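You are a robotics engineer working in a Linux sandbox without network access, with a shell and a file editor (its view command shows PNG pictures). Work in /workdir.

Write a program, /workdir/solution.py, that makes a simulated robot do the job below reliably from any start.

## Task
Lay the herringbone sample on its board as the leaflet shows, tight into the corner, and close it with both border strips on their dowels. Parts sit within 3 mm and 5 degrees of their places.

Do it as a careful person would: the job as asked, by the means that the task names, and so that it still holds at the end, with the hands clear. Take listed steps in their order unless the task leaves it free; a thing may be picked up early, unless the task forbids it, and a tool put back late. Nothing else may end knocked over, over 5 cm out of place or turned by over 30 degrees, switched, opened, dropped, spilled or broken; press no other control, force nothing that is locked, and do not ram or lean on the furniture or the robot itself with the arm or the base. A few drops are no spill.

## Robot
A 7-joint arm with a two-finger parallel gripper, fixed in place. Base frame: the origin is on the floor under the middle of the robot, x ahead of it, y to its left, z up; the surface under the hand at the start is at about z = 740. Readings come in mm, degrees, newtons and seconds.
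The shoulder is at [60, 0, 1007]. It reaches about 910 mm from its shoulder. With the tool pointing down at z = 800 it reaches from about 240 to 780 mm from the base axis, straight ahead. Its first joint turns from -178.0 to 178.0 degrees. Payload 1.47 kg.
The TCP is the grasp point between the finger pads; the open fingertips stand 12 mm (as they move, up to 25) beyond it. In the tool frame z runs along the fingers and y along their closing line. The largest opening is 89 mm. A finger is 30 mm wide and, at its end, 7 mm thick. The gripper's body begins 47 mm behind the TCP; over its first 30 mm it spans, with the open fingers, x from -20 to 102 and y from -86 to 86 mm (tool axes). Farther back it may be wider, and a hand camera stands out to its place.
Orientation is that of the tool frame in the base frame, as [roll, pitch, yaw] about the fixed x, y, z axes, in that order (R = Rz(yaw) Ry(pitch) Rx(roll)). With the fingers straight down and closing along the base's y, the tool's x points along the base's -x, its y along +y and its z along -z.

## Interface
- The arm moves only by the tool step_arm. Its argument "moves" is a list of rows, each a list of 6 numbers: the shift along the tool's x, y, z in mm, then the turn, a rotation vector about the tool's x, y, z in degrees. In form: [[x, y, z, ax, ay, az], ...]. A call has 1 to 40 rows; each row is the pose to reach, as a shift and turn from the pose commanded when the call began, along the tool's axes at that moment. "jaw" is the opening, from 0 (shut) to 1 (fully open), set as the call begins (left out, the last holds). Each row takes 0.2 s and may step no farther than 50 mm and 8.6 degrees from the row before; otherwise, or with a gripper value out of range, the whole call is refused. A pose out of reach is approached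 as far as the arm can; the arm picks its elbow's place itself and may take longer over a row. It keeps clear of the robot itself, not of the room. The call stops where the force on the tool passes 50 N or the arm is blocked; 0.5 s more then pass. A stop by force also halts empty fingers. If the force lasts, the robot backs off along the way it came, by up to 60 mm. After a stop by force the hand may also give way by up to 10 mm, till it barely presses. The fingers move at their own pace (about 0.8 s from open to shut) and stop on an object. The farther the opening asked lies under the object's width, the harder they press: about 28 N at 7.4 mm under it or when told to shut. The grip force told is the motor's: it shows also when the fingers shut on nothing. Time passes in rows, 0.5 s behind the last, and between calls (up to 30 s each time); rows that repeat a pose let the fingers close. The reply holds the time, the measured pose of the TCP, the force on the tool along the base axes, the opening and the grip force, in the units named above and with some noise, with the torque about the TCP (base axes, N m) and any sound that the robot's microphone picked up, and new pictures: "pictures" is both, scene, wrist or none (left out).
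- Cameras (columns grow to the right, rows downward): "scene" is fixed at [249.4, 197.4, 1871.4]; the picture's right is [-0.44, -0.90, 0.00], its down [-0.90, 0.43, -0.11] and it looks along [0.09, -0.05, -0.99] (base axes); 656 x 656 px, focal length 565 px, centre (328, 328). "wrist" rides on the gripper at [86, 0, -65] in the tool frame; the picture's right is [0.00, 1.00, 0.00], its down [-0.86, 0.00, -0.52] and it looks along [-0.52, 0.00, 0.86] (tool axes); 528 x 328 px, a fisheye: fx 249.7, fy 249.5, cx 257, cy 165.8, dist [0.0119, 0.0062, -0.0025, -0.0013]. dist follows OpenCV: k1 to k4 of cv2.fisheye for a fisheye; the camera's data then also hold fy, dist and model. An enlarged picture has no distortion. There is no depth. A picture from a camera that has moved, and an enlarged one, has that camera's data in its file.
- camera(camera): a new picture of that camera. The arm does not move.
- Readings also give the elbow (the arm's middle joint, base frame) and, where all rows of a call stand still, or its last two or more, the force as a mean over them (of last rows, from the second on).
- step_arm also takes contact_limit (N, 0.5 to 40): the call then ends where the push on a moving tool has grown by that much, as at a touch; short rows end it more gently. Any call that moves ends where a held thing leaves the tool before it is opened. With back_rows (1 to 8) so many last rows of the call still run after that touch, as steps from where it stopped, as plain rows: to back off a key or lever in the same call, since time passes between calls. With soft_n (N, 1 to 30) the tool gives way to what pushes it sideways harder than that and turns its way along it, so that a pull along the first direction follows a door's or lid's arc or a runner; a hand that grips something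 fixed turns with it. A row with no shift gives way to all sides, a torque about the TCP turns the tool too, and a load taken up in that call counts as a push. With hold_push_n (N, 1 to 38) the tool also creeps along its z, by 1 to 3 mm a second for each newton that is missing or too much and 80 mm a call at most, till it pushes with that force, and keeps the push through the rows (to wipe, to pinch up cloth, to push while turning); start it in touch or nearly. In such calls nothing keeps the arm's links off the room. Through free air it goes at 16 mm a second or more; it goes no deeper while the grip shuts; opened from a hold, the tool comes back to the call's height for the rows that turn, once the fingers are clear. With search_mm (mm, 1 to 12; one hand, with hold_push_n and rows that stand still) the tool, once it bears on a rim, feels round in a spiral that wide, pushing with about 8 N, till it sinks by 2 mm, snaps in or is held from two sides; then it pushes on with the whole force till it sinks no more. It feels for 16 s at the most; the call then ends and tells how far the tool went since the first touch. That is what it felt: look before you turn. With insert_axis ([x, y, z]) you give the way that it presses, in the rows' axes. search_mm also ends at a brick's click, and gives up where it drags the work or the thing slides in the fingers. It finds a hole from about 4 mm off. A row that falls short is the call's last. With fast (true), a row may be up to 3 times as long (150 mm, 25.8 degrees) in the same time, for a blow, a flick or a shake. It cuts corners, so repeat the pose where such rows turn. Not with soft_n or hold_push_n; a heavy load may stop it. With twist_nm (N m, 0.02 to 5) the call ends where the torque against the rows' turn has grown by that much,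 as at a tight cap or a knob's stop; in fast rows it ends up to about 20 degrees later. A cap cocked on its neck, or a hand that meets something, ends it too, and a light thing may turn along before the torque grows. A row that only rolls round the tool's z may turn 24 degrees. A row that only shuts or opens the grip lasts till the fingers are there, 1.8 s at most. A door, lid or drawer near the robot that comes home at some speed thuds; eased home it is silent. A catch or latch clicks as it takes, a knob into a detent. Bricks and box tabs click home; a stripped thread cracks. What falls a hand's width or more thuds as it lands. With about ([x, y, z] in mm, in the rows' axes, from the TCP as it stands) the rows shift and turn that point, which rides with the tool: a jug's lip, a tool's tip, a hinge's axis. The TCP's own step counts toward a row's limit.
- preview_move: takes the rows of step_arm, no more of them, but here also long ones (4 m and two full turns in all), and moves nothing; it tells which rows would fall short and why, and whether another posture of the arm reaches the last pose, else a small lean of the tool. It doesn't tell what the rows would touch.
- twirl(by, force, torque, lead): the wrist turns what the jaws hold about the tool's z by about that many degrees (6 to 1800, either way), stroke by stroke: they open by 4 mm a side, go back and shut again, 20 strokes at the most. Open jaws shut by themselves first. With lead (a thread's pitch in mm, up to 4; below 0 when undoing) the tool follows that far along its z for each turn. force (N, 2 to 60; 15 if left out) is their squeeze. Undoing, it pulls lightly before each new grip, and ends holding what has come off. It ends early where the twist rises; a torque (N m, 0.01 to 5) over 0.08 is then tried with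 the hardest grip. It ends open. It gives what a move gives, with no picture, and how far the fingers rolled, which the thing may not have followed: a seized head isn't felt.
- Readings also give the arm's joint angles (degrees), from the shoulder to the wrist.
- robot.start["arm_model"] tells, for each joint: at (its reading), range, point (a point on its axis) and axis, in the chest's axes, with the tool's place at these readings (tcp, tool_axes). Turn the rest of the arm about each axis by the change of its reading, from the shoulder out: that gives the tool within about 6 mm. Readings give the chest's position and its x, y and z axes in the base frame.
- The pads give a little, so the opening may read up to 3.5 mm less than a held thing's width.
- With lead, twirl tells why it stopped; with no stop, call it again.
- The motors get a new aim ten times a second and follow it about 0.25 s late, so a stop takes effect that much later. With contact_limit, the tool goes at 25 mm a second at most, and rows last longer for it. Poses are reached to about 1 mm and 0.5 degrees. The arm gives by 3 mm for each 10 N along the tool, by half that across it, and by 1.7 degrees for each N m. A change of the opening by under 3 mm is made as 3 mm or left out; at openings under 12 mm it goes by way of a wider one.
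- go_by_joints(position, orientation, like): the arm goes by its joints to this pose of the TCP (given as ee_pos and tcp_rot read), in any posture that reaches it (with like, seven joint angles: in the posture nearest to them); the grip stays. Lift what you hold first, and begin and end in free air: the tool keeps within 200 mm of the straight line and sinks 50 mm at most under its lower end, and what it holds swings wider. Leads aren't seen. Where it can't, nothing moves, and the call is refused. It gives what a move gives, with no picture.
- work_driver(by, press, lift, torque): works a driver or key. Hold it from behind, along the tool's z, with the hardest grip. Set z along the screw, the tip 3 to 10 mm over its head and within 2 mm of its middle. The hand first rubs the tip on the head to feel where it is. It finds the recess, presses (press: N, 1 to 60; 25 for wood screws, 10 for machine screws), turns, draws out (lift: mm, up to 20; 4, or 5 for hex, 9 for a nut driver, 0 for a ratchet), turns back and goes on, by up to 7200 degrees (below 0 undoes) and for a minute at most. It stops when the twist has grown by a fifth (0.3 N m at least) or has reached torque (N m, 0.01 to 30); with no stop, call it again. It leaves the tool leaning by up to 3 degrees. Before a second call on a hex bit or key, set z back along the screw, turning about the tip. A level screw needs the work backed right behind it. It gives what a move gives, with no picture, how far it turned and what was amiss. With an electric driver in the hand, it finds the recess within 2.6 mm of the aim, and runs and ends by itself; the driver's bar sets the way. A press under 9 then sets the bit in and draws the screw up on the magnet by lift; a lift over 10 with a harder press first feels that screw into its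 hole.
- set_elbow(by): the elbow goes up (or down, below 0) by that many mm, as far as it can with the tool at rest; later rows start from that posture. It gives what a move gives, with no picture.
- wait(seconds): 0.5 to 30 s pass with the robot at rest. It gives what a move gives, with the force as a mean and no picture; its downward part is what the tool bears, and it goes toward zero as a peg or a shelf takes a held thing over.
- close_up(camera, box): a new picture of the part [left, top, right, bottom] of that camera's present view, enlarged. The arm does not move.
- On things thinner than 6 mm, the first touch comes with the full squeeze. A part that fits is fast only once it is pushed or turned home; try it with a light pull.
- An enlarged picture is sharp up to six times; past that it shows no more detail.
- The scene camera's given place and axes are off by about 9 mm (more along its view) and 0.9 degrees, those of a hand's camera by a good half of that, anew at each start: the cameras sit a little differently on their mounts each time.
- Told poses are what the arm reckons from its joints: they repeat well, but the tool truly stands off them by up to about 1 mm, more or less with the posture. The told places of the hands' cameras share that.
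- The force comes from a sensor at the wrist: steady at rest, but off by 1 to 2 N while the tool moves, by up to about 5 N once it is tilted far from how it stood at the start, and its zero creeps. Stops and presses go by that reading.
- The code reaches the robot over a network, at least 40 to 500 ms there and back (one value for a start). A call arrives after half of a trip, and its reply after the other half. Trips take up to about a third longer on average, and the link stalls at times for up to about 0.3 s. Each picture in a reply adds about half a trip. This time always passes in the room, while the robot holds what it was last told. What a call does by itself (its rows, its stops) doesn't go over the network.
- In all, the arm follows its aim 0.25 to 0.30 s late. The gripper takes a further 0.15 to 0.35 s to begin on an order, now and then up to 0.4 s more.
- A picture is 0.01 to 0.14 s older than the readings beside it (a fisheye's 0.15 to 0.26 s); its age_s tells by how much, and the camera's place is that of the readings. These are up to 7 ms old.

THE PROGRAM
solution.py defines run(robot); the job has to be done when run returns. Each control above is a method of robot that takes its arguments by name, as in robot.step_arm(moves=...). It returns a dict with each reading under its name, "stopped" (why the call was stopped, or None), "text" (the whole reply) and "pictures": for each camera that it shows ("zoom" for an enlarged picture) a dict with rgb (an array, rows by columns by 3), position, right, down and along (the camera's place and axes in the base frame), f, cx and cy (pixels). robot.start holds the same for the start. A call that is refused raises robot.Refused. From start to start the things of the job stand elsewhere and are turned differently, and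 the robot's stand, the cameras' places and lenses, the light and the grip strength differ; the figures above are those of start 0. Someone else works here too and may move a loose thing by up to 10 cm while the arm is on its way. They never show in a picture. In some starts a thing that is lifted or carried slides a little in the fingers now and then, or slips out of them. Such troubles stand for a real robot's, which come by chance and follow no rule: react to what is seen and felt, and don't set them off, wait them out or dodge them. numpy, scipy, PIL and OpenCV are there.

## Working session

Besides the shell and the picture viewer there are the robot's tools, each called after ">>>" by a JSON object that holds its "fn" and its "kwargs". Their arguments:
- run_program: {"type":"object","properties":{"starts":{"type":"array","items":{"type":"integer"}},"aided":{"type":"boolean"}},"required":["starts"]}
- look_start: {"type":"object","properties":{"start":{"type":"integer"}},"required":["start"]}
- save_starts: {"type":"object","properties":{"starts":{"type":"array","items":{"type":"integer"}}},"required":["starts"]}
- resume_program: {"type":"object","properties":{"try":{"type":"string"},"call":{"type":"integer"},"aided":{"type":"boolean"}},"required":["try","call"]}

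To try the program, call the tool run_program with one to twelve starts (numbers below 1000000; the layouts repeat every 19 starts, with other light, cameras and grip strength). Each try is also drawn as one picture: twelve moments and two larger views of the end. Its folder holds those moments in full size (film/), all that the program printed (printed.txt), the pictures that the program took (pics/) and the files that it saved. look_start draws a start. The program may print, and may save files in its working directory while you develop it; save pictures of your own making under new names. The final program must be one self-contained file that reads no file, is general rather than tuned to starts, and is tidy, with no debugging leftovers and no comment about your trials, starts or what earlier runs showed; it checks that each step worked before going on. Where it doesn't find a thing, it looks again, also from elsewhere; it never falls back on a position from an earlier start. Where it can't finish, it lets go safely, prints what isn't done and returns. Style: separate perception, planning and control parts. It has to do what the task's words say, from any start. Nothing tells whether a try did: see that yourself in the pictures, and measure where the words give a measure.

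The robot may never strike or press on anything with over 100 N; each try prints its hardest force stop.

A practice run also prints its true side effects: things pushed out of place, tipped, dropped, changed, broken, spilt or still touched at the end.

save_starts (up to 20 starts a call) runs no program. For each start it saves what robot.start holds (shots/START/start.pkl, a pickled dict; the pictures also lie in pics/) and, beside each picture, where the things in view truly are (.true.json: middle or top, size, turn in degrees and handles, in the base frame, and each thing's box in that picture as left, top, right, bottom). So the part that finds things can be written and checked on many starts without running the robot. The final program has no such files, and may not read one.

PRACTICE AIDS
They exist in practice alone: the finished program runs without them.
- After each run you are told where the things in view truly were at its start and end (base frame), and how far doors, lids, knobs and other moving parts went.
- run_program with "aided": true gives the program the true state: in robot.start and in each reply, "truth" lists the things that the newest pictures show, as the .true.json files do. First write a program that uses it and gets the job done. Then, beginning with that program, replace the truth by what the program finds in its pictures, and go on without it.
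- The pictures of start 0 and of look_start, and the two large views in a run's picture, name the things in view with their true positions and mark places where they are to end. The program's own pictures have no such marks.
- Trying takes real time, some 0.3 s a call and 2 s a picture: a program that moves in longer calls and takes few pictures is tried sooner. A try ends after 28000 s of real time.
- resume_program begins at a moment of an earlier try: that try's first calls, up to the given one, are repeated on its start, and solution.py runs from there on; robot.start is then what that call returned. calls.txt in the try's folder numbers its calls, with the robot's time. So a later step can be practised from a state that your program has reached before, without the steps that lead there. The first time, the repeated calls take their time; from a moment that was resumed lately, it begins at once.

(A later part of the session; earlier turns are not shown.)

```bash
cd /workdir && cat src/d_control.py
```

```text
# ======================================================================================
# Control
# ======================================================================================

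class Setback(Exception):
    """A step didn't go as planned; the job takes stock and goes on."""


class Arm:
    """The arm, the gripper and the wrist camera, commanded by poses in the base frame.

    tool is the measured pose and aim the commanded one, from which the robot counts the rows.
    """
    ROW_SHIFT, ROW_TURN, ROWS_PER_CALL = 44.0, 7.5, 20

    def __init__(self, robot):
        self.robot = robot
        self.camera = Camera()
        self.jaw = MAX_OPENING
        self.read(robot.start)
        self.aim = self.tool

    def read(self, reply):
        self.tool = frame(reply['ee_pos'], Rotation.from_euler('xyz', reply['tcp_rot'], degrees=True).as_matrix())
        self.opening = reply['gripper_width']
        self.force, self.torque = np.array(reply['force']), np.array(reply['ft_torque'])
        self.elbow, self.joints = np.array(reply['elbow']), reply['joint angles']
        self.stopped = reply['stopped']

    def call(self, control, **arguments):
        try:
            return getattr(self.robot, control)(**arguments)
        except self.robot.Refused as refusal:
            raise Setback('the robot refused a call (%s)' % refusal)

    def step(self, poses, **options):
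        rows = [six_of(inverse(self.aim) @ pose).round(3).tolist() for pose in poses]
        self.read(self.call('step_arm', moves=rows, jaw=self.jaw / MAX_OPENING, **options))
        self.aim = self.tool if self.stopped else poses[-1]

    def unfold(self, tool):
        """Goes to a pose by the joints, in the posture that suits work on the table."""
        angles = Rotation.from_matrix(tool[:3, :3]).as_euler('xyz', degrees=True)
        self.read(self.call('go_by_joints', position=tool[:3, 3].tolist(), orientation=angles.tolist(),
                            like=[polar(tool)[1], -10, 0, 120, 0, 70, 0]))
        self.aim = self.tool

    def raise_elbow(self):
        """Brings the elbow, which wanders sideways move by move, back above the arm."""
        wrist = place(self.tool, (0, 0, -WRIST_TO_TCP)) - SHOULDER
        if abs(place(turn(z=-heading(wrist)), self.elbow - SHOULDER)[1]) > 90:
            self.read(self.call('set_elbow', by=300))

    @property
    def twisted(self):
        """Whether the first and third joints have wound against each other toward their limits."""
        return abs(self.joints[2]) > 100

    def line(self, start, end, step):
        """Evenly spaced poses from after start to end."""
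        six = six_of(inverse(start) @ end)
        count = int(max(np.linalg.norm(six[:3]) / step, np.linalg.norm(six[3:]) / self.ROW_TURN)) + 1
        return [between(start, end, (row + 1) / count) for row in range(count)]

    def follow(self, poses, jaw=None):
        """Moves through free air along straight lines between the poses and settles on the last."""
        self.jaw = self.jaw if jaw is None else jaw
        for _ in range(2):
            rows = [row for a, b in zip([self.aim] + poses, poses) for row in self.line(a, b, self.ROW_SHIFT)]
            for first in range(0, len(rows), self.ROWS_PER_CALL):
                chunk = rows[first:first + self.ROWS_PER_CALL]
                self.step(chunk + chunk[-1:])
                if self.stopped:
                    raise Setback('the arm was stopped (%s)' % self.stopped)
            error = six_of(inverse(self.aim) @ self.tool)
            if np.linalg.norm(error[:3]) < 2 and np.linalg.norm(error[3:]) < 1:
                self.aim = between(self.aim, self.tool, 0.2)
                return
            self.aim, poses = self.tool, poses[-1:]
        if np.linalg.norm(error[:3]) > 8:
            raise Setback('the arm fell short of its aim')

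    def feel(self, end, limit, slow=0.0):
        """Moves straight toward a pose, over the last slow mm in short steps; whether a touch ended the move."""
        start, way = self.aim, end[:3, 3] - self.aim[:3, 3]
        split = between(start, end, max(0.0, 1 - slow / (np.linalg.norm(way) + 1e-9)))
        rows = self.line(start, split, max(4.0, np.linalg.norm(way) / 20)) + (self.line(split, end, 1.5) if slow else [])
        self.step(rows + [end], contact_limit=limit)
        if self.stopped:
            self.aim = between(start, end, (self.tool[:3, 3] - start[:3, 3]) @ way / (way @ way + 1e-9))
        return bool(self.stopped)

    def wipe(self, way, force):
        """Moves along a level way while the fingertips keep pressing."""
        self.step([self.aim] * 3 + self.line(self.aim, shift(*way) @ self.aim, 3.0), hold_push_n=force)
        self.aim = self.tool

    def grip(self, jaw):
        self.jaw = jaw
        self.step([self.aim])

    def picture(self, points=None, of_load=False):
        """A picture of the wrist camera: enlarged to hold the points, or as wide as it goes.

        The fingers are masked out, except in a picture of the load, which shows whole between them.
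        """
        box = [100, 0, 428, 328]
        if points is not None:
            rays = place(inverse(self.tool @ CAMERA_IN_TOOL), points)
            aside = np.linalg.norm(rays[:, :2], axis=1, keepdims=True) + 1e-9
            pixels = FISHEYE_CENTRE + FISHEYE_FOCAL * rays[:, :2] / aside * np.arctan2(aside, rays[:, 2:])
            low = np.clip(pixels.min(0), (100, 0), (368, 268))
            box = [int(value) for value in np.r_[low, np.clip(pixels.max(0), low + 60, (428, 328))]]
        reply = self.call('close_up', camera='wrist', box=box)
        fingers = moved(finger_boxes(self.opening) + palm_boxes(self.opening), self.tool)
        return View(reply['pictures']['zoom'], self.camera, [] if of_load else fingers)
```

```bash
cd /workdir && cat src/e_job.py
```

```text
# ======================================================================================
# The job
# ======================================================================================

class Failure(Exception):
    """The job can't be finished."""


def trace(*words):
    print(*words)


class Job:
    """The steps of the job. part is the one being worked on; held is its pose in the tool frame while it is carried."""
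    STEPS_PER_SLOT = 16

    def __init__(self, robot):
        self.arm = Arm(robot)
        self.world = None
        self.part = None
        self.held = None

    # ------------------------------------------------------------ getting about and looking

    @property
    def load(self):
        return None if self.held is None else self.part

    def obstacles(self):
        return [COLUMN] if self.world is None else self.world.obstacles(self.load) + self.world.tall_things()

    def carried(self, opening):
        return hand_boxes(opening) if self.load is None else load_boxes(self.load.kind, self.held, opening)

    def clear_of_table(self, tool):
        """The pose, raised if need be so that the hand and its load pass over all parts."""
        top = TABLE_Z + 60 if self.world is None else self.world.top(self.load)
        clear = lifted_to(tool, self.carried(min(self.arm.opening, 40)), top + CARRY_CLEARANCE)
        return clear if clear[2, 3] > tool[2, 3] else tool

    def travel(self, goal, jaw=None):
        """Rises clear of the parts and goes to the goal."""
        start = self.clear_of_table(self.arm.aim)
        if start[2, 3] > self.arm.aim[2, 3] + 3:
            self.arm.follow([start])
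        self.arm.raise_elbow()
        route = plan_route(start, goal, self.carried(max(self.arm.opening, jaw or 0)), self.obstacles())
        if route is None:
            raise Setback('there is no free way for the hand')
        self.arm.follow(route, jaw)

    def untwist(self):
        if self.arm.twisted:
            self.travel(from_polar((400, polar(self.arm.tool)[1], TABLE_Z + 280, 0, 0, 0)))
            self.arm.unfold(self.arm.aim)

    def look_at(self, point, distance, yaw=0.0, slant=0.0, around=None):
        """A list with a view of the point, or an empty one if the camera can't get there."""
        tool = plan_look(point, distance, yaw, slant, self.obstacles())
        if tool is None:
            return []
        try:
            self.untwist()
            self.travel(tool, MAX_OPENING)
        except Setback as setback:
            print('Leaving out a view: %s.' % setback)
            return []
        return [self.arm.picture(around)]

    def survey(self, ahead=-40):
        """Views that cover the table around the board."""
        middle = np.r_[self.world.middle[:2], TABLE_Z]
        offsets = (460, 230, 0, -230, -460)[::1 if self.arm.tool[1, 3] > middle[1] else -1]
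        return [view for offset in offsets for view in self.look_at(middle + (ahead, offset, 0), 420)]

    # ------------------------------------------------------------ finding everything

    def locate_board(self):
        self.arm.unfold(plan_look((480, 30, TABLE_Z), 450, 0, 0, [COLUMN]))
        views = [self.arm.picture()]
        for point in (None, (450, 250), (450, -250), (620, 0), (350, 0)):
            views += [] if point is None else self.look_at((*point, TABLE_Z), 450)
            board = find_board(views)
            if board is not None:
                self.arm.camera.white = board_colour(views, board)
                self.world = World(board)
                return
        raise Failure('the board was not found')

    def locate_leaflet(self, views):
        """Finds the leaflet, which the hand has to keep clear of."""
        world = self.world
        for aside in (None, 0, -200, 200):
            if aside is not None:
                views = views + self.look_at(place(world.board, (-90, FIELD / 2 + aside, 0)), 440, 0, 15)
            world.leaflet = find_leaflet(views, world.board)
            trace('leaflet', None if world.leaflet is None else six_of(world.leaflet))
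            if world.leaflet is not None:
                return
        print('The leaflet was not seen; the hand keeps off the space behind the board.')
        world.leaflet = world.board @ shift(-110, FIELD / 2, -PLATE_THICKNESS) @ turn(z=180)

    def measure_board(self, views):
        """Looks at the board from several sides and heights to learn its exact place and the camera's seat."""
        world = self.world
        views = sorted(views, key=lambda view: np.linalg.norm(view.eye - world.middle))[:3]
        rounds = ((((90, 120), 330, -90, -12), ((20, 20), 230, 0, -30), ((150, 120), 330, 90, -25)),
                  (((120, 120), 380, 50, 10), ((120, 120), 380, -50, -30)))
        for looks in rounds:
            for spot, distance, yaw, slant in looks:
                views += self.look_at(place(world.board, (*spot, 0)), distance, yaw, slant)
            fit = calibrate(views, world.board, self.arm.camera)
            trace('board', fit.pose[:3, 3], round(heading(fit.pose[:, 0]), 2), round(fit.support, 2), six_of(self.arm.camera.mount))
            if fit.support > 0.65:
                world.board = fit.pose
                return
        raise Failure('the board could not be measured')

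    def set_up(self):
        self.locate_board()
        world = self.world
        views = self.survey()
        self.locate_leaflet(views)
        self.measure_board(views)
        self.locate_leaflet(views)
        self.find_parts(views)

    def search_around(self, point):
        """Looks closely and from three sides for missing parts around a point."""
        world, spot = self.world, np.r_[point[:2], TABLE_Z + THICKNESS]
        facing = heading(spot - SHOULDER)
        views = [view for yaw in (-70, 0, 70) for view in self.look_at(spot, 290, facing + yaw, -20)]
        if not views:
            return
        take_stock(views, world, support=0.85)
        trace('  search around', spot, 'missing', [str(kind) for kind in world.missing()])
        while world.missing() and (part := search_part(views, world, spot)) is not None:
            world.parts.append(part)

    def find_parts(self, views):
        """Takes stock of the whole table, and looks closely at any wood that the views leave unexplained."""
        world = self.world
        world.table = find_table(views, world)
        take_stock(views, world)
        trace('missing', [str(kind) for kind in world.missing()])
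        leads = [blob.centre for blob in find_blobs(views, world, world.part_boxes())
                 if blob.size[0] < STRIP_LENGTH + 130 and np.linalg.norm(blob.centre - SHOULDER) < 950]
        for lead in sorted(leads, key=lambda lead: np.linalg.norm(lead - world.middle))[:4] + [world.middle]:
            if world.missing():
                self.search_around(lead)

    # ------------------------------------------------------------ taking and putting down

    def sight(self, part):
        """Finds a part anew in a close picture, together with the loose parts next to it."""
        world = self.world
        views = [self.arm.picture(part.box.corners(35))]
        fit = refit(views, part, ON_A_LEVEL, NUDGED, world.obstacles(part))
        if fit is None:
            raise Setback('the %s is not where it was' % part.kind)
        trace('  sight', part.kind, six_of(inverse(part.pose) @ fit.pose)[[0, 1, 5]], round(fit.support, 2))
        part.pose = fit.pose
        for other in neighbours(world, [part]):
            fit = refit(views, other, ON_A_LEVEL, UNMOVED, world.obstacles(other))
            other.pose = other.pose if fit is None else fit.pose

    def pick(self, part, grasp):
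        """Takes a part and lifts it; False if a closer look shows that the grasp doesn't fit."""
        arm, world, self.part = self.arm, self.world, part
        trace('  pick', part.kind, part.kind.height, six_of(part.pose), 'cost', grasp.cost, polar(part.pose @ grasp.relative))
        self.untwist()
        self.travel(hover_pose(part.pose @ grasp.relative), grasp.opening)
        self.sight(part)
        if not grasp_fits(world, part, grasp):
            return False
        tool = part.pose @ grasp.relative
        world.failed_grasps.append(tool)
        arm.follow([approach_pose(part, tool)])
        if arm.feel(tool, 6):
            raise Setback('a finger landed on something beside the %s' % part.kind)
        arm.grip(0)
        if abs(arm.opening - part.kind.width) > 4:
            trace('width', arm.opening)
            raise Setback('the fingers missed the %s' % part.kind)
        world.failed_grasps.pop()
        self.held = held_pose(arm.tool, part.pose)
        arm.follow([self.clear_of_table(arm.aim)])
        return True

    def check_hold(self):
        """Measures how the part sits in the fingers."""
        arm, kind = self.arm, self.load.kind
        if abs(arm.opening - kind.width) > 4:
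            raise Setback('the %s slipped out' % kind)
        expected = Part(kind, arm.tool @ self.held)
        fit = refit([arm.picture(expected.box.corners(15), of_load=True)], expected, IN_THE_HAND, SLID)
        if fit is None:
            raise Setback('the %s sits oddly in the fingers' % kind)
        trace('  hold', six_of(inverse(expected.pose) @ fit.pose), round(fit.support, 2))
        self.held = inverse(arm.tool) @ fit.pose

    def carry_to(self, plan):
        """Carries the load over the pose that plan gives for its hold; that pose, or None if there is none."""
        for _ in range(3):
            tool = plan()
            if tool is None:
                return None
            above = self.clear_of_table(tool)
            self.travel(above)
            self.check_hold()
            tool = plan()
            if tool is not None and np.linalg.norm(six_of(inverse(above) @ self.clear_of_table(tool))) < 5:
                return tool
        raise Setback('the %s keeps sliding in the fingers' % self.load.kind)

    def let_go(self):
        self.arm.grip(self.load.kind.width + RELEASE_MARGIN)
        self.held = None

    def put_down(self, tool):
        """Lowers the load till it stands and lets go."""
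        arm, part = self.arm, self.load
        arm.follow([self.clear_of_table(tool)])
        touched = arm.feel(raised(tool, -3), 4, slow=7)
        height = arm.tool[2, 3] - tool[2, 3]
        trace('  down', touched, round(height, 1), six_of(inverse(tool) @ arm.tool))
        if height > 3.5 or abs(arm.opening - part.kind.width) > 4:
            raise Setback('the %s did not come down where it should' % part.kind)
        part.pose = laid_flat(arm.tool @ self.held, (tool @ self.held)[2, 3])
        self.let_go()

    def park(self):
        """Puts the load flat on a free spot of the table."""
        arm, part, near = self.arm, self.load, self.arm.tool[:3, 3]
        tool = self.carry_to(lambda: plan_parking(self.world, part, self.held, near))
        if tool is None:
            raise Setback('there is no free spot for the %s' % part.kind)
        trace('  park', six_of(tool @ self.held))
        self.put_down(tool)
        if part.kind != part.kind.flat:
            arm.follow(arm.line(arm.aim, arm.aim @ shift(z=-25), 5))
            self.find_again()

    def drag(self, part):
        """Draws a part that the fingers can't get around to where there is more room."""
        arm, self.part = self.arm, part
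        plan = plan_drag(self.world, part)
        if plan is None:
            raise Failure('the %s can be neither taken nor moved' % part.kind)
        press, way = plan
        trace('  drag', part.kind, six_of(part.pose), way)
        self.travel(self.clear_of_table(raised(press, 20)), 0)
        arm.grip(0)
        if arm.feel(raised(press, -8), 3, slow=16):
            arm.wipe(way, 7)
        self.find_again()

    # ------------------------------------------------------------ laying

    def push(self, push):
        arm = self.arm
        fingers = finger_boxes(push.opening)
        level = self.world.board[2, 3] + THICKNESS + 7
        if abs(arm.jaw - push.opening) > 1 or np.linalg.norm(arm.aim[:3, 3] - push.start[:3, 3]) > 200:
            self.travel(self.clear_of_table(push.start), push.opening)
            arm.grip(push.opening)
        arm.follow([lifted_to(arm.aim, fingers, level)] * 2 + [lifted_to(push.start, fingers, level)])
        if arm.feel(push.start, 6):
            raise Setback('a finger landed on something on the board')
        way = push.end[:3, 3] - push.start[:3, 3]
        way /= np.linalg.norm(way)
        touched = arm.feel(shift(*way * 7) @ push.end if push.home else push.end, 6, slow=9 if push.home else 0)
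        trace('  push', push.home, touched, round((arm.tool[:3, 3] - push.end[:3, 3]) @ way, 1), arm.force, push.opening, polar(push.end)[3:])
        arm.follow([shift(*way * (way @ (arm.tool[:3, 3] - arm.aim[:3, 3]) - 4)) @ arm.aim])

    def push_home(self, part, slot, pushes):
        self.part = part
        for push in pushes:
            self.push(push)
        part.pose = self.world.board @ slot.pose
        self.check_laid(part, slot)

    def check_laid(self, part, slot):
        """Looks at a part that should be in its slot, and books it as laid if it is."""
        world = self.world
        point = place(part.pose, (0, 0, THICKNESS / 2))
        views = self.look_at(point, 190, heading(self.arm.tool[:, 0]), -20, part.box.corners(30))
        fit = fit_laid(views, world, part)
        if fit is None:
            raise Setback('the %s is not in its place' % slot.name)
        trace('  laid', slot.name, *offset_from(world, slot, fit.pose), round(fit.support, 2))
        if in_slot(world, slot, fit.pose, 2.0):
            part.slot = slot
        else:
            part.pose = fit.pose

    def inspect(self):
        """Looks over the whole board; the pose of each laid part, or None where it doesn't show."""
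        world = self.world
        views = [view for yaw in (-45, 45) for view in self.look_at(world.middle, 330, yaw, -8)]
        fits = {part: fit_laid(views, world, part) for part in world.laid()}
        trace('  inspect', [fit and (tuple(offset_from(world, p.slot, fit.pose)[0][:2].round(1).tolist()), round(float(fit.support), 1)) for p, fit in fits.items()])
        return {part: fit and fit.pose for part, fit in fits.items()}

    def tighten(self):
        """Pushes back the outer blocks that stand out, so that the strips have room."""
        world = self.world
        for part, pose in self.inspect().items():
            if pose is None or part.kind == STRIP:
                continue
            for axis, gap in enumerate(offset_from(world, part.slot, pose)[0][:2]):
                push = gap > 1.8 and plan_push(world, part, Box(pose, part.kind.size), axis, gap, True, 0)
                if push:
                    self.push(push)

    def lower_strip(self, tool, clear):
        """Lowers the held strip toward the seated pose as far as the fingers can go; whether the dowels went in.

        It first sinks to just above the dowels a little way off, where its end is clear of the neighbour.
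        """
        arm = self.arm
        above = raised(tool, DOWEL_HEIGHT + 2)
        beside = shift(*clear) @ above
        arm.follow([raised(beside, 8)])
        if arm.feel(beside, 4):
            return False
        arm.follow(arm.line(beside, above, 2.0))
        trace('  above', six_of(inverse(above) @ arm.tool), arm.force, arm.torque * 10)
        torque = arm.torque
        deepest = lifted_to(tool, finger_boxes(STRIP_WIDTH), self.world.board[2, 3] + THICKNESS + 0.7)
        for depth in (raised(tool, DOWEL_HEIGHT - 4), deepest):
            touched = arm.feel(depth, 10, slow=10)
            trace('  seat', touched, six_of(inverse(tool) @ arm.tool), arm.force, (arm.torque - torque) * 10)
            if touched or abs((arm.torque - torque) @ tool[:3, 1]) > 0.2:
                return False
        return True

    def thread_strip(self, slot):
        """Feels for the dowels with the held strip, first at its place and then in a ring around it."""
        arm, world = self.arm, self.world
        outward = -world.board[:3, :2] * slot.inward
        for offset in ((0, 0), (1.3, 1.3), (-1.8, 0.4), (0.4, -1.8), (2.5, -0.6), (-0.6, 2.5), (-1.6, -1.6)):
            tool = plan_seating(world, self.held, slot)
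            if tool is None:
                break
            if self.lower_strip(shift(*outward @ offset) @ tool, outward @ (3, 3)):
                return
            arm.follow([self.clear_of_table(arm.aim)])
            self.check_hold()
        raise Setback('the %s would not go onto its dowels' % slot.name)

    def press_strip(self, part, slot):
        """Presses a strip down in its middle and near both dowels, and feels that it lies flat."""
        arm, self.part = self.arm, part
        attitude = turn(z=heading(arm.tool[:, 0])) @ DOWN
        for along in (0, -0.8 * HOLE_OFFSET, 0.8 * HOLE_OFFSET):
            top = place(part.pose, (along, 0, THICKNESS / 2))
            press = lifted_to(shift(*top) @ attitude, finger_boxes(0), top[2])
            self.travel(raised(press, 20), 0)
            arm.grip(0)
            for force in (12, 35):
                arm.feel(raised(press, -14), force, slow=26)
                height = arm.tool[2, 3] - press[2, 3]
                trace('  press', force, arm.stopped is not None, round(height, 1), arm.force)
                if height < 1.5:
                    break
            if along and height > 2.2:
                raise Setback('the %s would not go down' % slot.name)
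        self.check_laid(part, slot)

    def seat_strip(self, slot):
        part = self.load
        self.thread_strip(slot)
        part.pose = self.world.board @ slot.pose
        self.let_go()
        self.press_strip(part, slot)

    def lay_load(self, slot):
        """Takes the load to its slot, or parks it to take it anew if it can't be laid as it is held."""
        if slot.kind == STRIP:
            tool = self.carry_to(lambda: plan_seating(self.world, self.held, slot))
            return self.park() if tool is None else self.seat_strip(slot)
        tool = self.carry_to(lambda: plan_set_down(self.world, self.load, self.held, slot))
        return self.park() if tool is None else self.put_down(tool)

    def advance(self, slot):
        """Does the next thing that brings a part into this slot."""
        world = self.world
        parts = [part for part in world.loose() if part.kind == slot.kind]
        for part in parts:
            if slot.kind == STRIP and in_slot(world, slot, part.pose, 3.0):
                return self.press_strip(part, slot)
            pushes = slot.kind != STRIP and plan_pushes(world, part, part.pose, slot, heading(self.arm.tool[:, 0]))
            if pushes:
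                return self.push_home(part, slot, pushes)
        wanted = [part for part in world.loose() if part.astray] or parts
        if not wanted:
            return self.find_parts(self.survey(np.random.uniform(-150, 80)))
        if slot.kind == STRIP and not any(part.astray for part in wanted):
            self.tighten()
        choice = plan_grasp(world, wanted)
        if choice is not None and choice[0] in parts:
            choice = plan_grasp(world, parts_in_the_way(world, choice[0], slot)) or choice
        choice = choice or plan_grasp(world, neighbours(world, wanted))
        if choice is None:
            return self.drag(wanted[0])
        if self.pick(*choice):
            return self.lay_load(slot) if choice[0] in parts else self.park()
        return None

    # ------------------------------------------------------------ after a setback

    def empty_hand(self):
        """Sets down gently whatever the hand still holds, and lets go."""
        arm = self.arm
        if self.load is not None:
            arm.grip(0)
            if arm.opening > 5:
                with contextlib.suppress(Setback):
                    arm.follow([raised(arm.aim, 30)])
                    tool = plan_parking(self.world, self.load, self.held, arm.tool[:3, 3])
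                    if tool is not None:
                        self.travel(raised(self.clear_of_table(tool), 30))
                arm.grip(0)
            if arm.opening > 5:
                arm.feel(lifted_to(arm.aim, finger_boxes(arm.opening), TABLE_Z + 2), 4)
            self.part.pose, self.held = arm.tool @ self.held, None
        if arm.jaw == 0 and arm.opening > 5:
            arm.grip(min(arm.opening + 10, MAX_OPENING))

    def withdraw(self):
        """Draws the empty hand up and away from the parts."""
        arm = self.arm
        back = arm.aim @ shift(z=-15)
        arm.follow([back, raised(back, max(TABLE_Z + 130 - back[2, 3], 0))])

    def find_again(self):
        """Looks for the part that was being worked on: around its last known place, then all over the table."""
        self.withdraw()
        if self.part is not None and self.part.slot is None:
            self.world.forget(self.part)
            self.search_around(self.part.box.centre)
        if self.world.missing():
            self.find_parts(self.survey())

    def recover(self):
        for _ in range(3):
            with contextlib.suppress(Setback):
                self.empty_hand()
                return self.find_again()
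        raise Failure('the hand could not get free')

    # ------------------------------------------------------------ the whole

    def lay_all(self):
        steps = Counter()
        while self.world.open_slots():
            slot = self.world.open_slots()[0]
            steps[slot] += 1
            trace(slot.name, steps[slot])
            if steps[slot] > self.STEPS_PER_SLOT:
                raise Failure('the %s would not go into its place' % slot.name)
            try:
                self.advance(slot)
            except Setback as setback:
                print('Taking stock again: %s.' % setback)
                self.recover()

    def undone(self):
        """The slots that are open or, by a last look, don't hold their part."""
        world = self.world
        if world is None or world.open_slots():
            return SLOTS if world is None else world.open_slots()
        return [part.slot for part, pose in self.inspect().items()
                if pose is None or not in_slot(world, part.slot, pose, 3.0)]

    def leave(self):
        with contextlib.suppress(Setback):
            self.empty_hand()
        with contextlib.suppress(Setback):
            self.withdraw()


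def run(robot):
    job = Job(robot)
    try:
        job.set_up()
        job.lay_all()
    except (Failure, Setback) as reason:
        print('Stopping: %s.' % reason)
    job.leave()
    undone = job.undone()
    if undone:
        print('Not done, or not seen in place: %s.' % '; '.join(slot.name for slot in undone))
    else:
        print('The sample is laid and closed with both border strips.')
```

```bash
cd /workdir && sed -n 1,330p src/b_perception.py
```

```text
# ======================================================================================
# Perception
# ======================================================================================

class Camera:
    """What is learnt about the wrist camera: how it sits on its mount, and its colour cast."""

    def __init__(self):
        self.mount = np.eye(4)
        self.white = np.ones(3)

    def tones(self, rgb):
        """Colours, with the cast removed, as warmth (red over blue), redness (red over green) and lightness."""
        red, green, blue = np.moveaxis(np.log(rgb / self.white.astype(np.float32) + 4), -1, 0)
        return np.stack([red - blue, red - green, green], -1)


class View:
    """One enlarged, undistorted picture of the wrist camera."""

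    def __init__(self, picture, camera, masked):
        self.camera = camera
        self.focal = picture['f']
        self.centre = np.array([picture['cx'], picture['cy']]) - 0.5
        axes = np.column_stack([picture['right'], picture['down'], picture['along']])
        self.told = frame(picture['position'], Rotation.from_matrix(axes).as_matrix())
        rgb = cv2.GaussianBlur(np.asarray(picture['rgb'], np.float32), (0, 0), 0.8)
        self.rgb = rgb * np.float32(70 / max(rgb.mean(), 1.0))
        self.brightness = cv2.GaussianBlur(self.rgb.mean(2), (0, 0), 12)
        self.open_area = 1 - self.outline(masked, 2.5)

    @property
    def pose(self):
        return self.told @ self.camera.mount

    @property
    def eye(self):
        return self.pose[:3, 3]

    def project(self, points, pose=None):
        """The pixels of points, and how many pixels a millimetre spans there."""
        pose = self.pose if pose is None else pose
        local = (points - pose[:3, 3]) @ pose[:3, :3]
        scale = self.focal / np.maximum(local[..., 2], 1.0)
        return local[..., :2] * scale[..., None] + self.centre, scale

    def outline(self, boxes, margin=0.0):
        """A mask of the pixels that the boxes cover."""
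        mask = np.zeros(self.rgb.shape[:2], np.float32)
        for box in boxes:
            pixels = np.clip(self.project(box.corners(margin))[0], -3e4, 3e4)
            cv2.fillConvexPoly(mask, cv2.convexHull(np.round(pixels).astype(np.int32)), 1.0)
        return mask

    def sees(self, points, occluders=()):
        seen = sample(self.open_area, self.project(points)[0]) > 0.99
        for box in occluders:
            seen &= ~box.hides(self.eye, points)
        return seen

    def tones(self):
        return self.camera.tones(self.rgb)

    def colours(self, points, occluders=()):
        """The colours of those points that are in sight."""
        return sample(self.rgb, self.project(points[self.sees(points, occluders)])[0])

    def contrast(self, pixels, normals, step):
        """The colour step across an edge at these pixels, as a share of the brightness around them."""
        ahead, behind = sample(self.rgb, pixels + normals * step), sample(self.rgb, pixels - normals * step)
        return np.linalg.norm(ahead - behind, axis=-1) / (2 * sample(self.brightness, pixels) + 60)


def sample(image, pixels):
    """The image's values at any array of pixel places; zero outside."""
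    flat = np.asarray(pixels, np.float32).reshape(-1, 2)
    rows = np.pad(flat, ((0, 1024 - len(flat) % 1024), (0, 0))).reshape(-1, 1024, 2)
    values = cv2.remap(image, rows, None, cv2.INTER_LINEAR).reshape((-1,) + image.shape[2:])
    return values[:len(flat)].reshape(pixels.shape[:-1] + image.shape[2:])


# ---------------------------------------------------------------- fitting models to edges

@dataclass
class Edges:
    """Points on a model's edges, with the edge's direction and number and the way across the side face to its twin.

    The edges at the foot of a side face have the number -1.
    """
    points: np.ndarray
    tangents: np.ndarray
    side: np.ndarray
    to_twin: np.ndarray

    @staticmethod
    def of_prism(corners, top, height, spacing):
        """The upper and lower rims of an upright prism whose corners are listed anticlockwise."""
        rows = []
        for number, (start, end) in enumerate(zip(corners, corners[1:] + corners[:1])):
            start, way = np.r_[start, top], np.r_[np.subtract(end, start), 0]
            length = np.linalg.norm(way)
            for distance in np.linspace(2.5, length - 2.5, max(int(length / spacing), 8)):
                point = start + way * distance / length
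                rows += [(point, way / length, number, (0, 0, -height)),
                         (point - (0, 0, height), way / length, -1, (0, 0, height))]
        return Edges(*map(np.array, zip(*rows)))

    def __add__(self, other):
        return Edges(*(np.concatenate(pair) for pair in zip(vars(self).values(), vars(other).values())))

    def __getitem__(self, chosen):
        return Edges(*(values[chosen] for values in vars(self).values()))

    def in_picture(self, view, pose):
        """The points' pixels, the edges' unit normals there and the pixels per millimetre."""
        pixels, scale = view.project(place(pose, self.points))
        along = view.project(place(pose, self.points + 0.5 * self.tangents))[0] - pixels
        normals = along[:, ::-1] * (1, -1) / (np.linalg.norm(along, axis=1, keepdims=True) + 1e-9)
        return pixels, normals, scale

    def in_sight(self, view, pose, occluders, reach=0.0):
        """The points that show, without those whose twin shows within reach and could be mistaken for them."""
        upper = self.side >= 0
        pixels, normals, scale = self.in_picture(view, pose)
        apart = np.abs(((view.project(place(pose, self.points + self.to_twin))[0] - pixels) * normals).sum(1)) / scale
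        feet = self.points + self.to_twin * upper[:, None]
        facing = (np.cross(self.tangents, (0, 0, 1)) * (place(inverse(pose), view.eye) - feet)).sum(1) > 0
        face_shows = facing & (apart > 0.7) & view.sees(place(pose, feet), occluders)
        return self[view.sees(place(pose, self.points), occluders) & np.where(face_shows, apart > reach + 1, upper)]


def rectangle(x, y):
    return [(x[0], y[0]), (x[1], y[0]), (x[1], y[1]), (x[0], y[1])]


@functools.lru_cache(maxsize=None)
def part_edges(kind):
    """A part's rims and a strip's holes; the odd sides tell where it lies along its length."""
    x, y, z = kind.size / 2 - (EASED_EDGE, EASED_EDGE, 0)
    edges = Edges.of_prism(rectangle((-x, x), (-y, y)), z, kind.height, 4.0)
    if kind != STRIP:
        return edges
    angles = np.tile(np.linspace(0, 2 * np.pi, 20, endpoint=False), 2)
    radial = np.column_stack([np.cos(angles), np.sin(angles), 0 * angles])
    rims = HOLE_RADIUS * radial + np.repeat([(-HOLE_OFFSET, 0, z), (HOLE_OFFSET, 0, z)], 20, axis=0)
    return edges + Edges(rims, np.cross((0, 0, 1), radial), np.repeat((5, 7), 20), 0 * rims)


def board_edges():
    out, far, limits = -STRIP_WIDTH, FIELD + STRIP_WIDTH, (-30, FIELD + 30)
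    fences = [(out, out), (far, out), (far, 0), (0, 0), (0, FIELD), (out, FIELD)]
    return (Edges.of_prism(fences, THICKNESS, THICKNESS, 5.0)
            + Edges.of_prism(rectangle(limits, limits), 0, PLATE_THICKNESS, 5.0))


@dataclass
class Matches:
    """Model points together with the picture edges found for them."""
    view: View
    points: np.ndarray
    side: np.ndarray
    pixels: np.ndarray
    normals: np.ndarray
    scale: np.ndarray
    sides_sought: np.ndarray

    def misfit(self, pose, camera_pose=None):
        """How far, in mm, each point lies from its edge with the model at this pose."""
        pixels = self.view.project(place(pose, self.points), camera_pose)[0]
        return ((pixels - self.pixels) * self.normals).sum(1) / self.scale


def align_in_picture(view, pixels, normals, scale):
    """Edge pixels, shifted by up to 18 mm and scaled by up to 6 %, so that they lie best on the picture's edges."""
    steps = np.arange(-18, 18.1, 1.5) * scale
    offsets = np.array(list(itertools.product(steps, steps)))
    middle = pixels.mean(0)
    trials = np.concatenate([middle + (pixels - middle) * zoom + offsets[:, None]
                             for zoom in np.arange(0.94, 1.061, 0.015)])
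    contrast = view.contrast(trials[:, ::3], normals[::3], 1.5 * scale)
    return trials[np.minimum(contrast, 0.3).mean(1).argmax()]


def match_edges(view, edges, pose, reach, occluders=(), roughly_placed=False):
    """Looks for the clearest edge within reach of each visible model point."""
    edges = edges.in_sight(view, pose, occluders, 0.0 if roughly_placed else reach)
    pixels, normals, scale = edges.in_picture(view, pose)
    if roughly_placed:
        pixels = align_in_picture(view, pixels, normals, np.median(scale))
    steps = np.linspace(-1, 1, 33) * np.maximum(reach * scale, 2.0)[:, None]
    lines = pixels[:, None] + steps[..., None] * normals[:, None]
    inside = (sample(view.open_area, lines[:, [0, -1]] + 2 * normals[:, None] * [[-1], [1]]) > 0.99).all(1)
    strength = np.mean([view.contrast(lines + aside * normals[:, None, ::-1] * (1, -1), normals[:, None], 0.8)
                        for aside in (-1.5, 0, 1.5)], axis=0)
    best, peak = strength.argmax(1), strength.max(1, initial=0)
    near_peak = np.abs(steps - steps[np.arange(len(best)), best][:, None]) < 2
    weights = np.maximum(strength - 0.7 * peak[:, None], 0) * near_peak + 1e-9
    found = pixels + normals * ((weights * steps).sum(1) / weights.sum(1))[:, None]
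    good = inside & (best > 0) & (best < 32) & (peak > 0.025)
    return Matches(view, edges.points[good], edges.side[good], found[good], normals[good], scale[good],
                   edges.side[inside])


@dataclass
class Fit:
    """A fitted pose, and for each upper edge of the model how many points were in sight and how many lie on an edge."""
    pose: np.ndarray
    sought: np.ndarray
    hits: np.ndarray

    @staticmethod
    def of(matches, pose):
        on_edge = [m.side[np.abs(m.misfit(pose)) < np.maximum(0.9, 0.9 / m.scale)] for m in matches]
        return Fit(pose, *(np.bincount(np.concatenate([[-1]] + sides) + 1, minlength=9)[1:]
                           for sides in ([m.sides_sought for m in matches], on_edge)))

    @property
    def support(self):
        return self.hits.sum() / max(self.sought.sum(), 20)

    @property
    def firm(self):
        """Whether the pose is pinned down both ways, with no side in sight that lacks its edge."""
        in_sight = self.sought >= 5
        return (in_sight[0::2].any() and in_sight[1::2].any() and self.support > 0.6
                and (self.hits >= 0.4 * self.sought)[in_sight].all())


def solve(misfit, unknowns, tolerance):
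    """Robust least squares for unknowns that are expected to be of about size one."""
    identity = np.eye(len(unknowns))
    for _ in range(5):
        errors = misfit(unknowns)
        slopes = np.column_stack([misfit(unknowns + 1e-3 * axis) - errors for axis in identity]) / 1e-3
        weighted = slopes.T / (1 + (errors / tolerance) ** 2)
        unknowns = unknowns - np.linalg.solve(weighted @ slopes + 0.3 * identity, weighted @ errors + 0.3 * unknowns)
    return unknowns


def fit_edges(views, edges, pose, freedom, reaches, occluders=()):
    """Moves a model onto the pictures' edges; freedom is the spread allowed along and about its own axes."""
    def posed(unknowns):
        return pose @ motion(unknowns * freedom)

    unknowns = np.zeros(6)
    for reach in reaches:
        matches = [match_edges(view, edges, posed(unknowns), reach, occluders) for view in views]
        unknowns = solve(lambda trial: np.concatenate([m.misfit(posed(trial)) for m in matches]), unknowns, reach / 4)
    return Fit.of([match_edges(view, edges, posed(unknowns), 1.5, occluders) for view in views], posed(unknowns))


def refit(views, part, freedom, trials, occluders=()):
    """Fits a part from each of the trial motions in turn; the best firm fit, or None."""
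    edges, best = part_edges(part.kind), None
    for trial in trials:
        fit = fit_edges(views, edges, part.pose @ motion(trial), freedom, (5.0, 3.0, 1.5), occluders)
        if fit.firm and (best is None or fit.support > best.support):
            best = fit
        if best is not None and best.support > 0.85:
            break
    return best


def trial_motions(**choices):
    """All combinations of the given shifts and turns, the smallest first."""
    axes = [choices.get(name, (0,)) for name in ('x', 'y', 'z', 'roll', 'pitch', 'yaw')]
    return sorted(itertools.product(*axes), key=np.linalg.norm)


ON_A_LEVEL = (5, 5, 0, 0, 0, 8)
IN_THE_HAND = (8, 0.5, 5, 0.5, 8, 0.5)
ANY_WAY = (5, 5, 5, 8, 8, 8)
UNMOVED = trial_motions()
NUDGED = trial_motions(x=(0, -7, 7), y=(0, -7, 7), yaw=(0, -7, 7))
SLID = trial_motions(x=(0, -7, 7, -14, 14, -21, 21), z=(0, -6), pitch=(0, -9, 9, -18, 18))


# ---------------------------------------------------------------- maps of the table

class TableMap:
    """A grid over the table, and pictures laid onto it."""
    LOW, HIGH = np.array([100.0, -800.0]), np.array([1050.0, 800.0])

    def __init__(self, step):
        self.step = step
        self.columns, self.rows = ((self.HIGH - self.LOW) / step).astype(int)

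    def points(self, z):
        x, y = np.meshgrid(np.arange(self.columns), np.arange(self.rows))
        return np.dstack([x * self.step + self.LOW[0], y * self.step + self.LOW[1], np.full(x.shape, z)])

    def lay(self, view, image, z):
        """The image as it falls on the level z."""
        return cv2.remap(image, view.project(self.points(z))[0].astype(np.float32), None, cv2.INTER_LINEAR)

    def weight(self, view, z, usable):
        """How much a view counts at each cell: most where it looks straight down."""
        rays = self.points(z) - view.eye
        return (self.lay(view, usable, z) > 0.99) * (rays[..., 2] ** 2 / (rays ** 2).sum(2)) ** 4

    def blend(self, views, z):
        """The tones of all views on the level z, and which cells were seen."""
        weights = [self.weight(view, z, view.open_area) for view in views]
        total = sum(weights)
        tones = sum(self.lay(view, view.tones(), z) * weight[..., None] for view, weight in zip(views, weights))
        return tones / (total[..., None] + 1e-9), total > 1e-3

    def cover(self, boxes, margin):
        """A mask of the cells under the boxes."""
        mask = np.zeros((self.rows, self.columns), np.uint8)
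        for box in boxes:
            cells = np.round((box.corners(margin)[:, :2] - self.LOW) / self.step).astype(np.int32)
            cv2.fillConvexPoly(mask, cv2.convexHull(cells), 1)
        return mask > 0

    def best_match(self, layers, radius, yaws, allowed=None):
        """Where a pattern fits best. Each layer is a map with its (x range, y range, weight) patches.

        Returns the score and the pattern's pose on the floor plan.
        """
        half = int(radius / self.step)
        grid = np.dstack(np.meshgrid(*[np.arange(-half, half + 1) * self.step] * 2))
        best = (-np.inf, None)
        for yaw in yaws:
            x, y = np.moveaxis(grid @ turn(z=yaw)[:2, :2], 2, 0)
            score = 0
            for image, patches in layers:
                masks = [((x >= xs[0]) & (x <= xs[1]) & (y >= ys[0]) & (y <= ys[1]), w) for xs, ys, w in patches]
```

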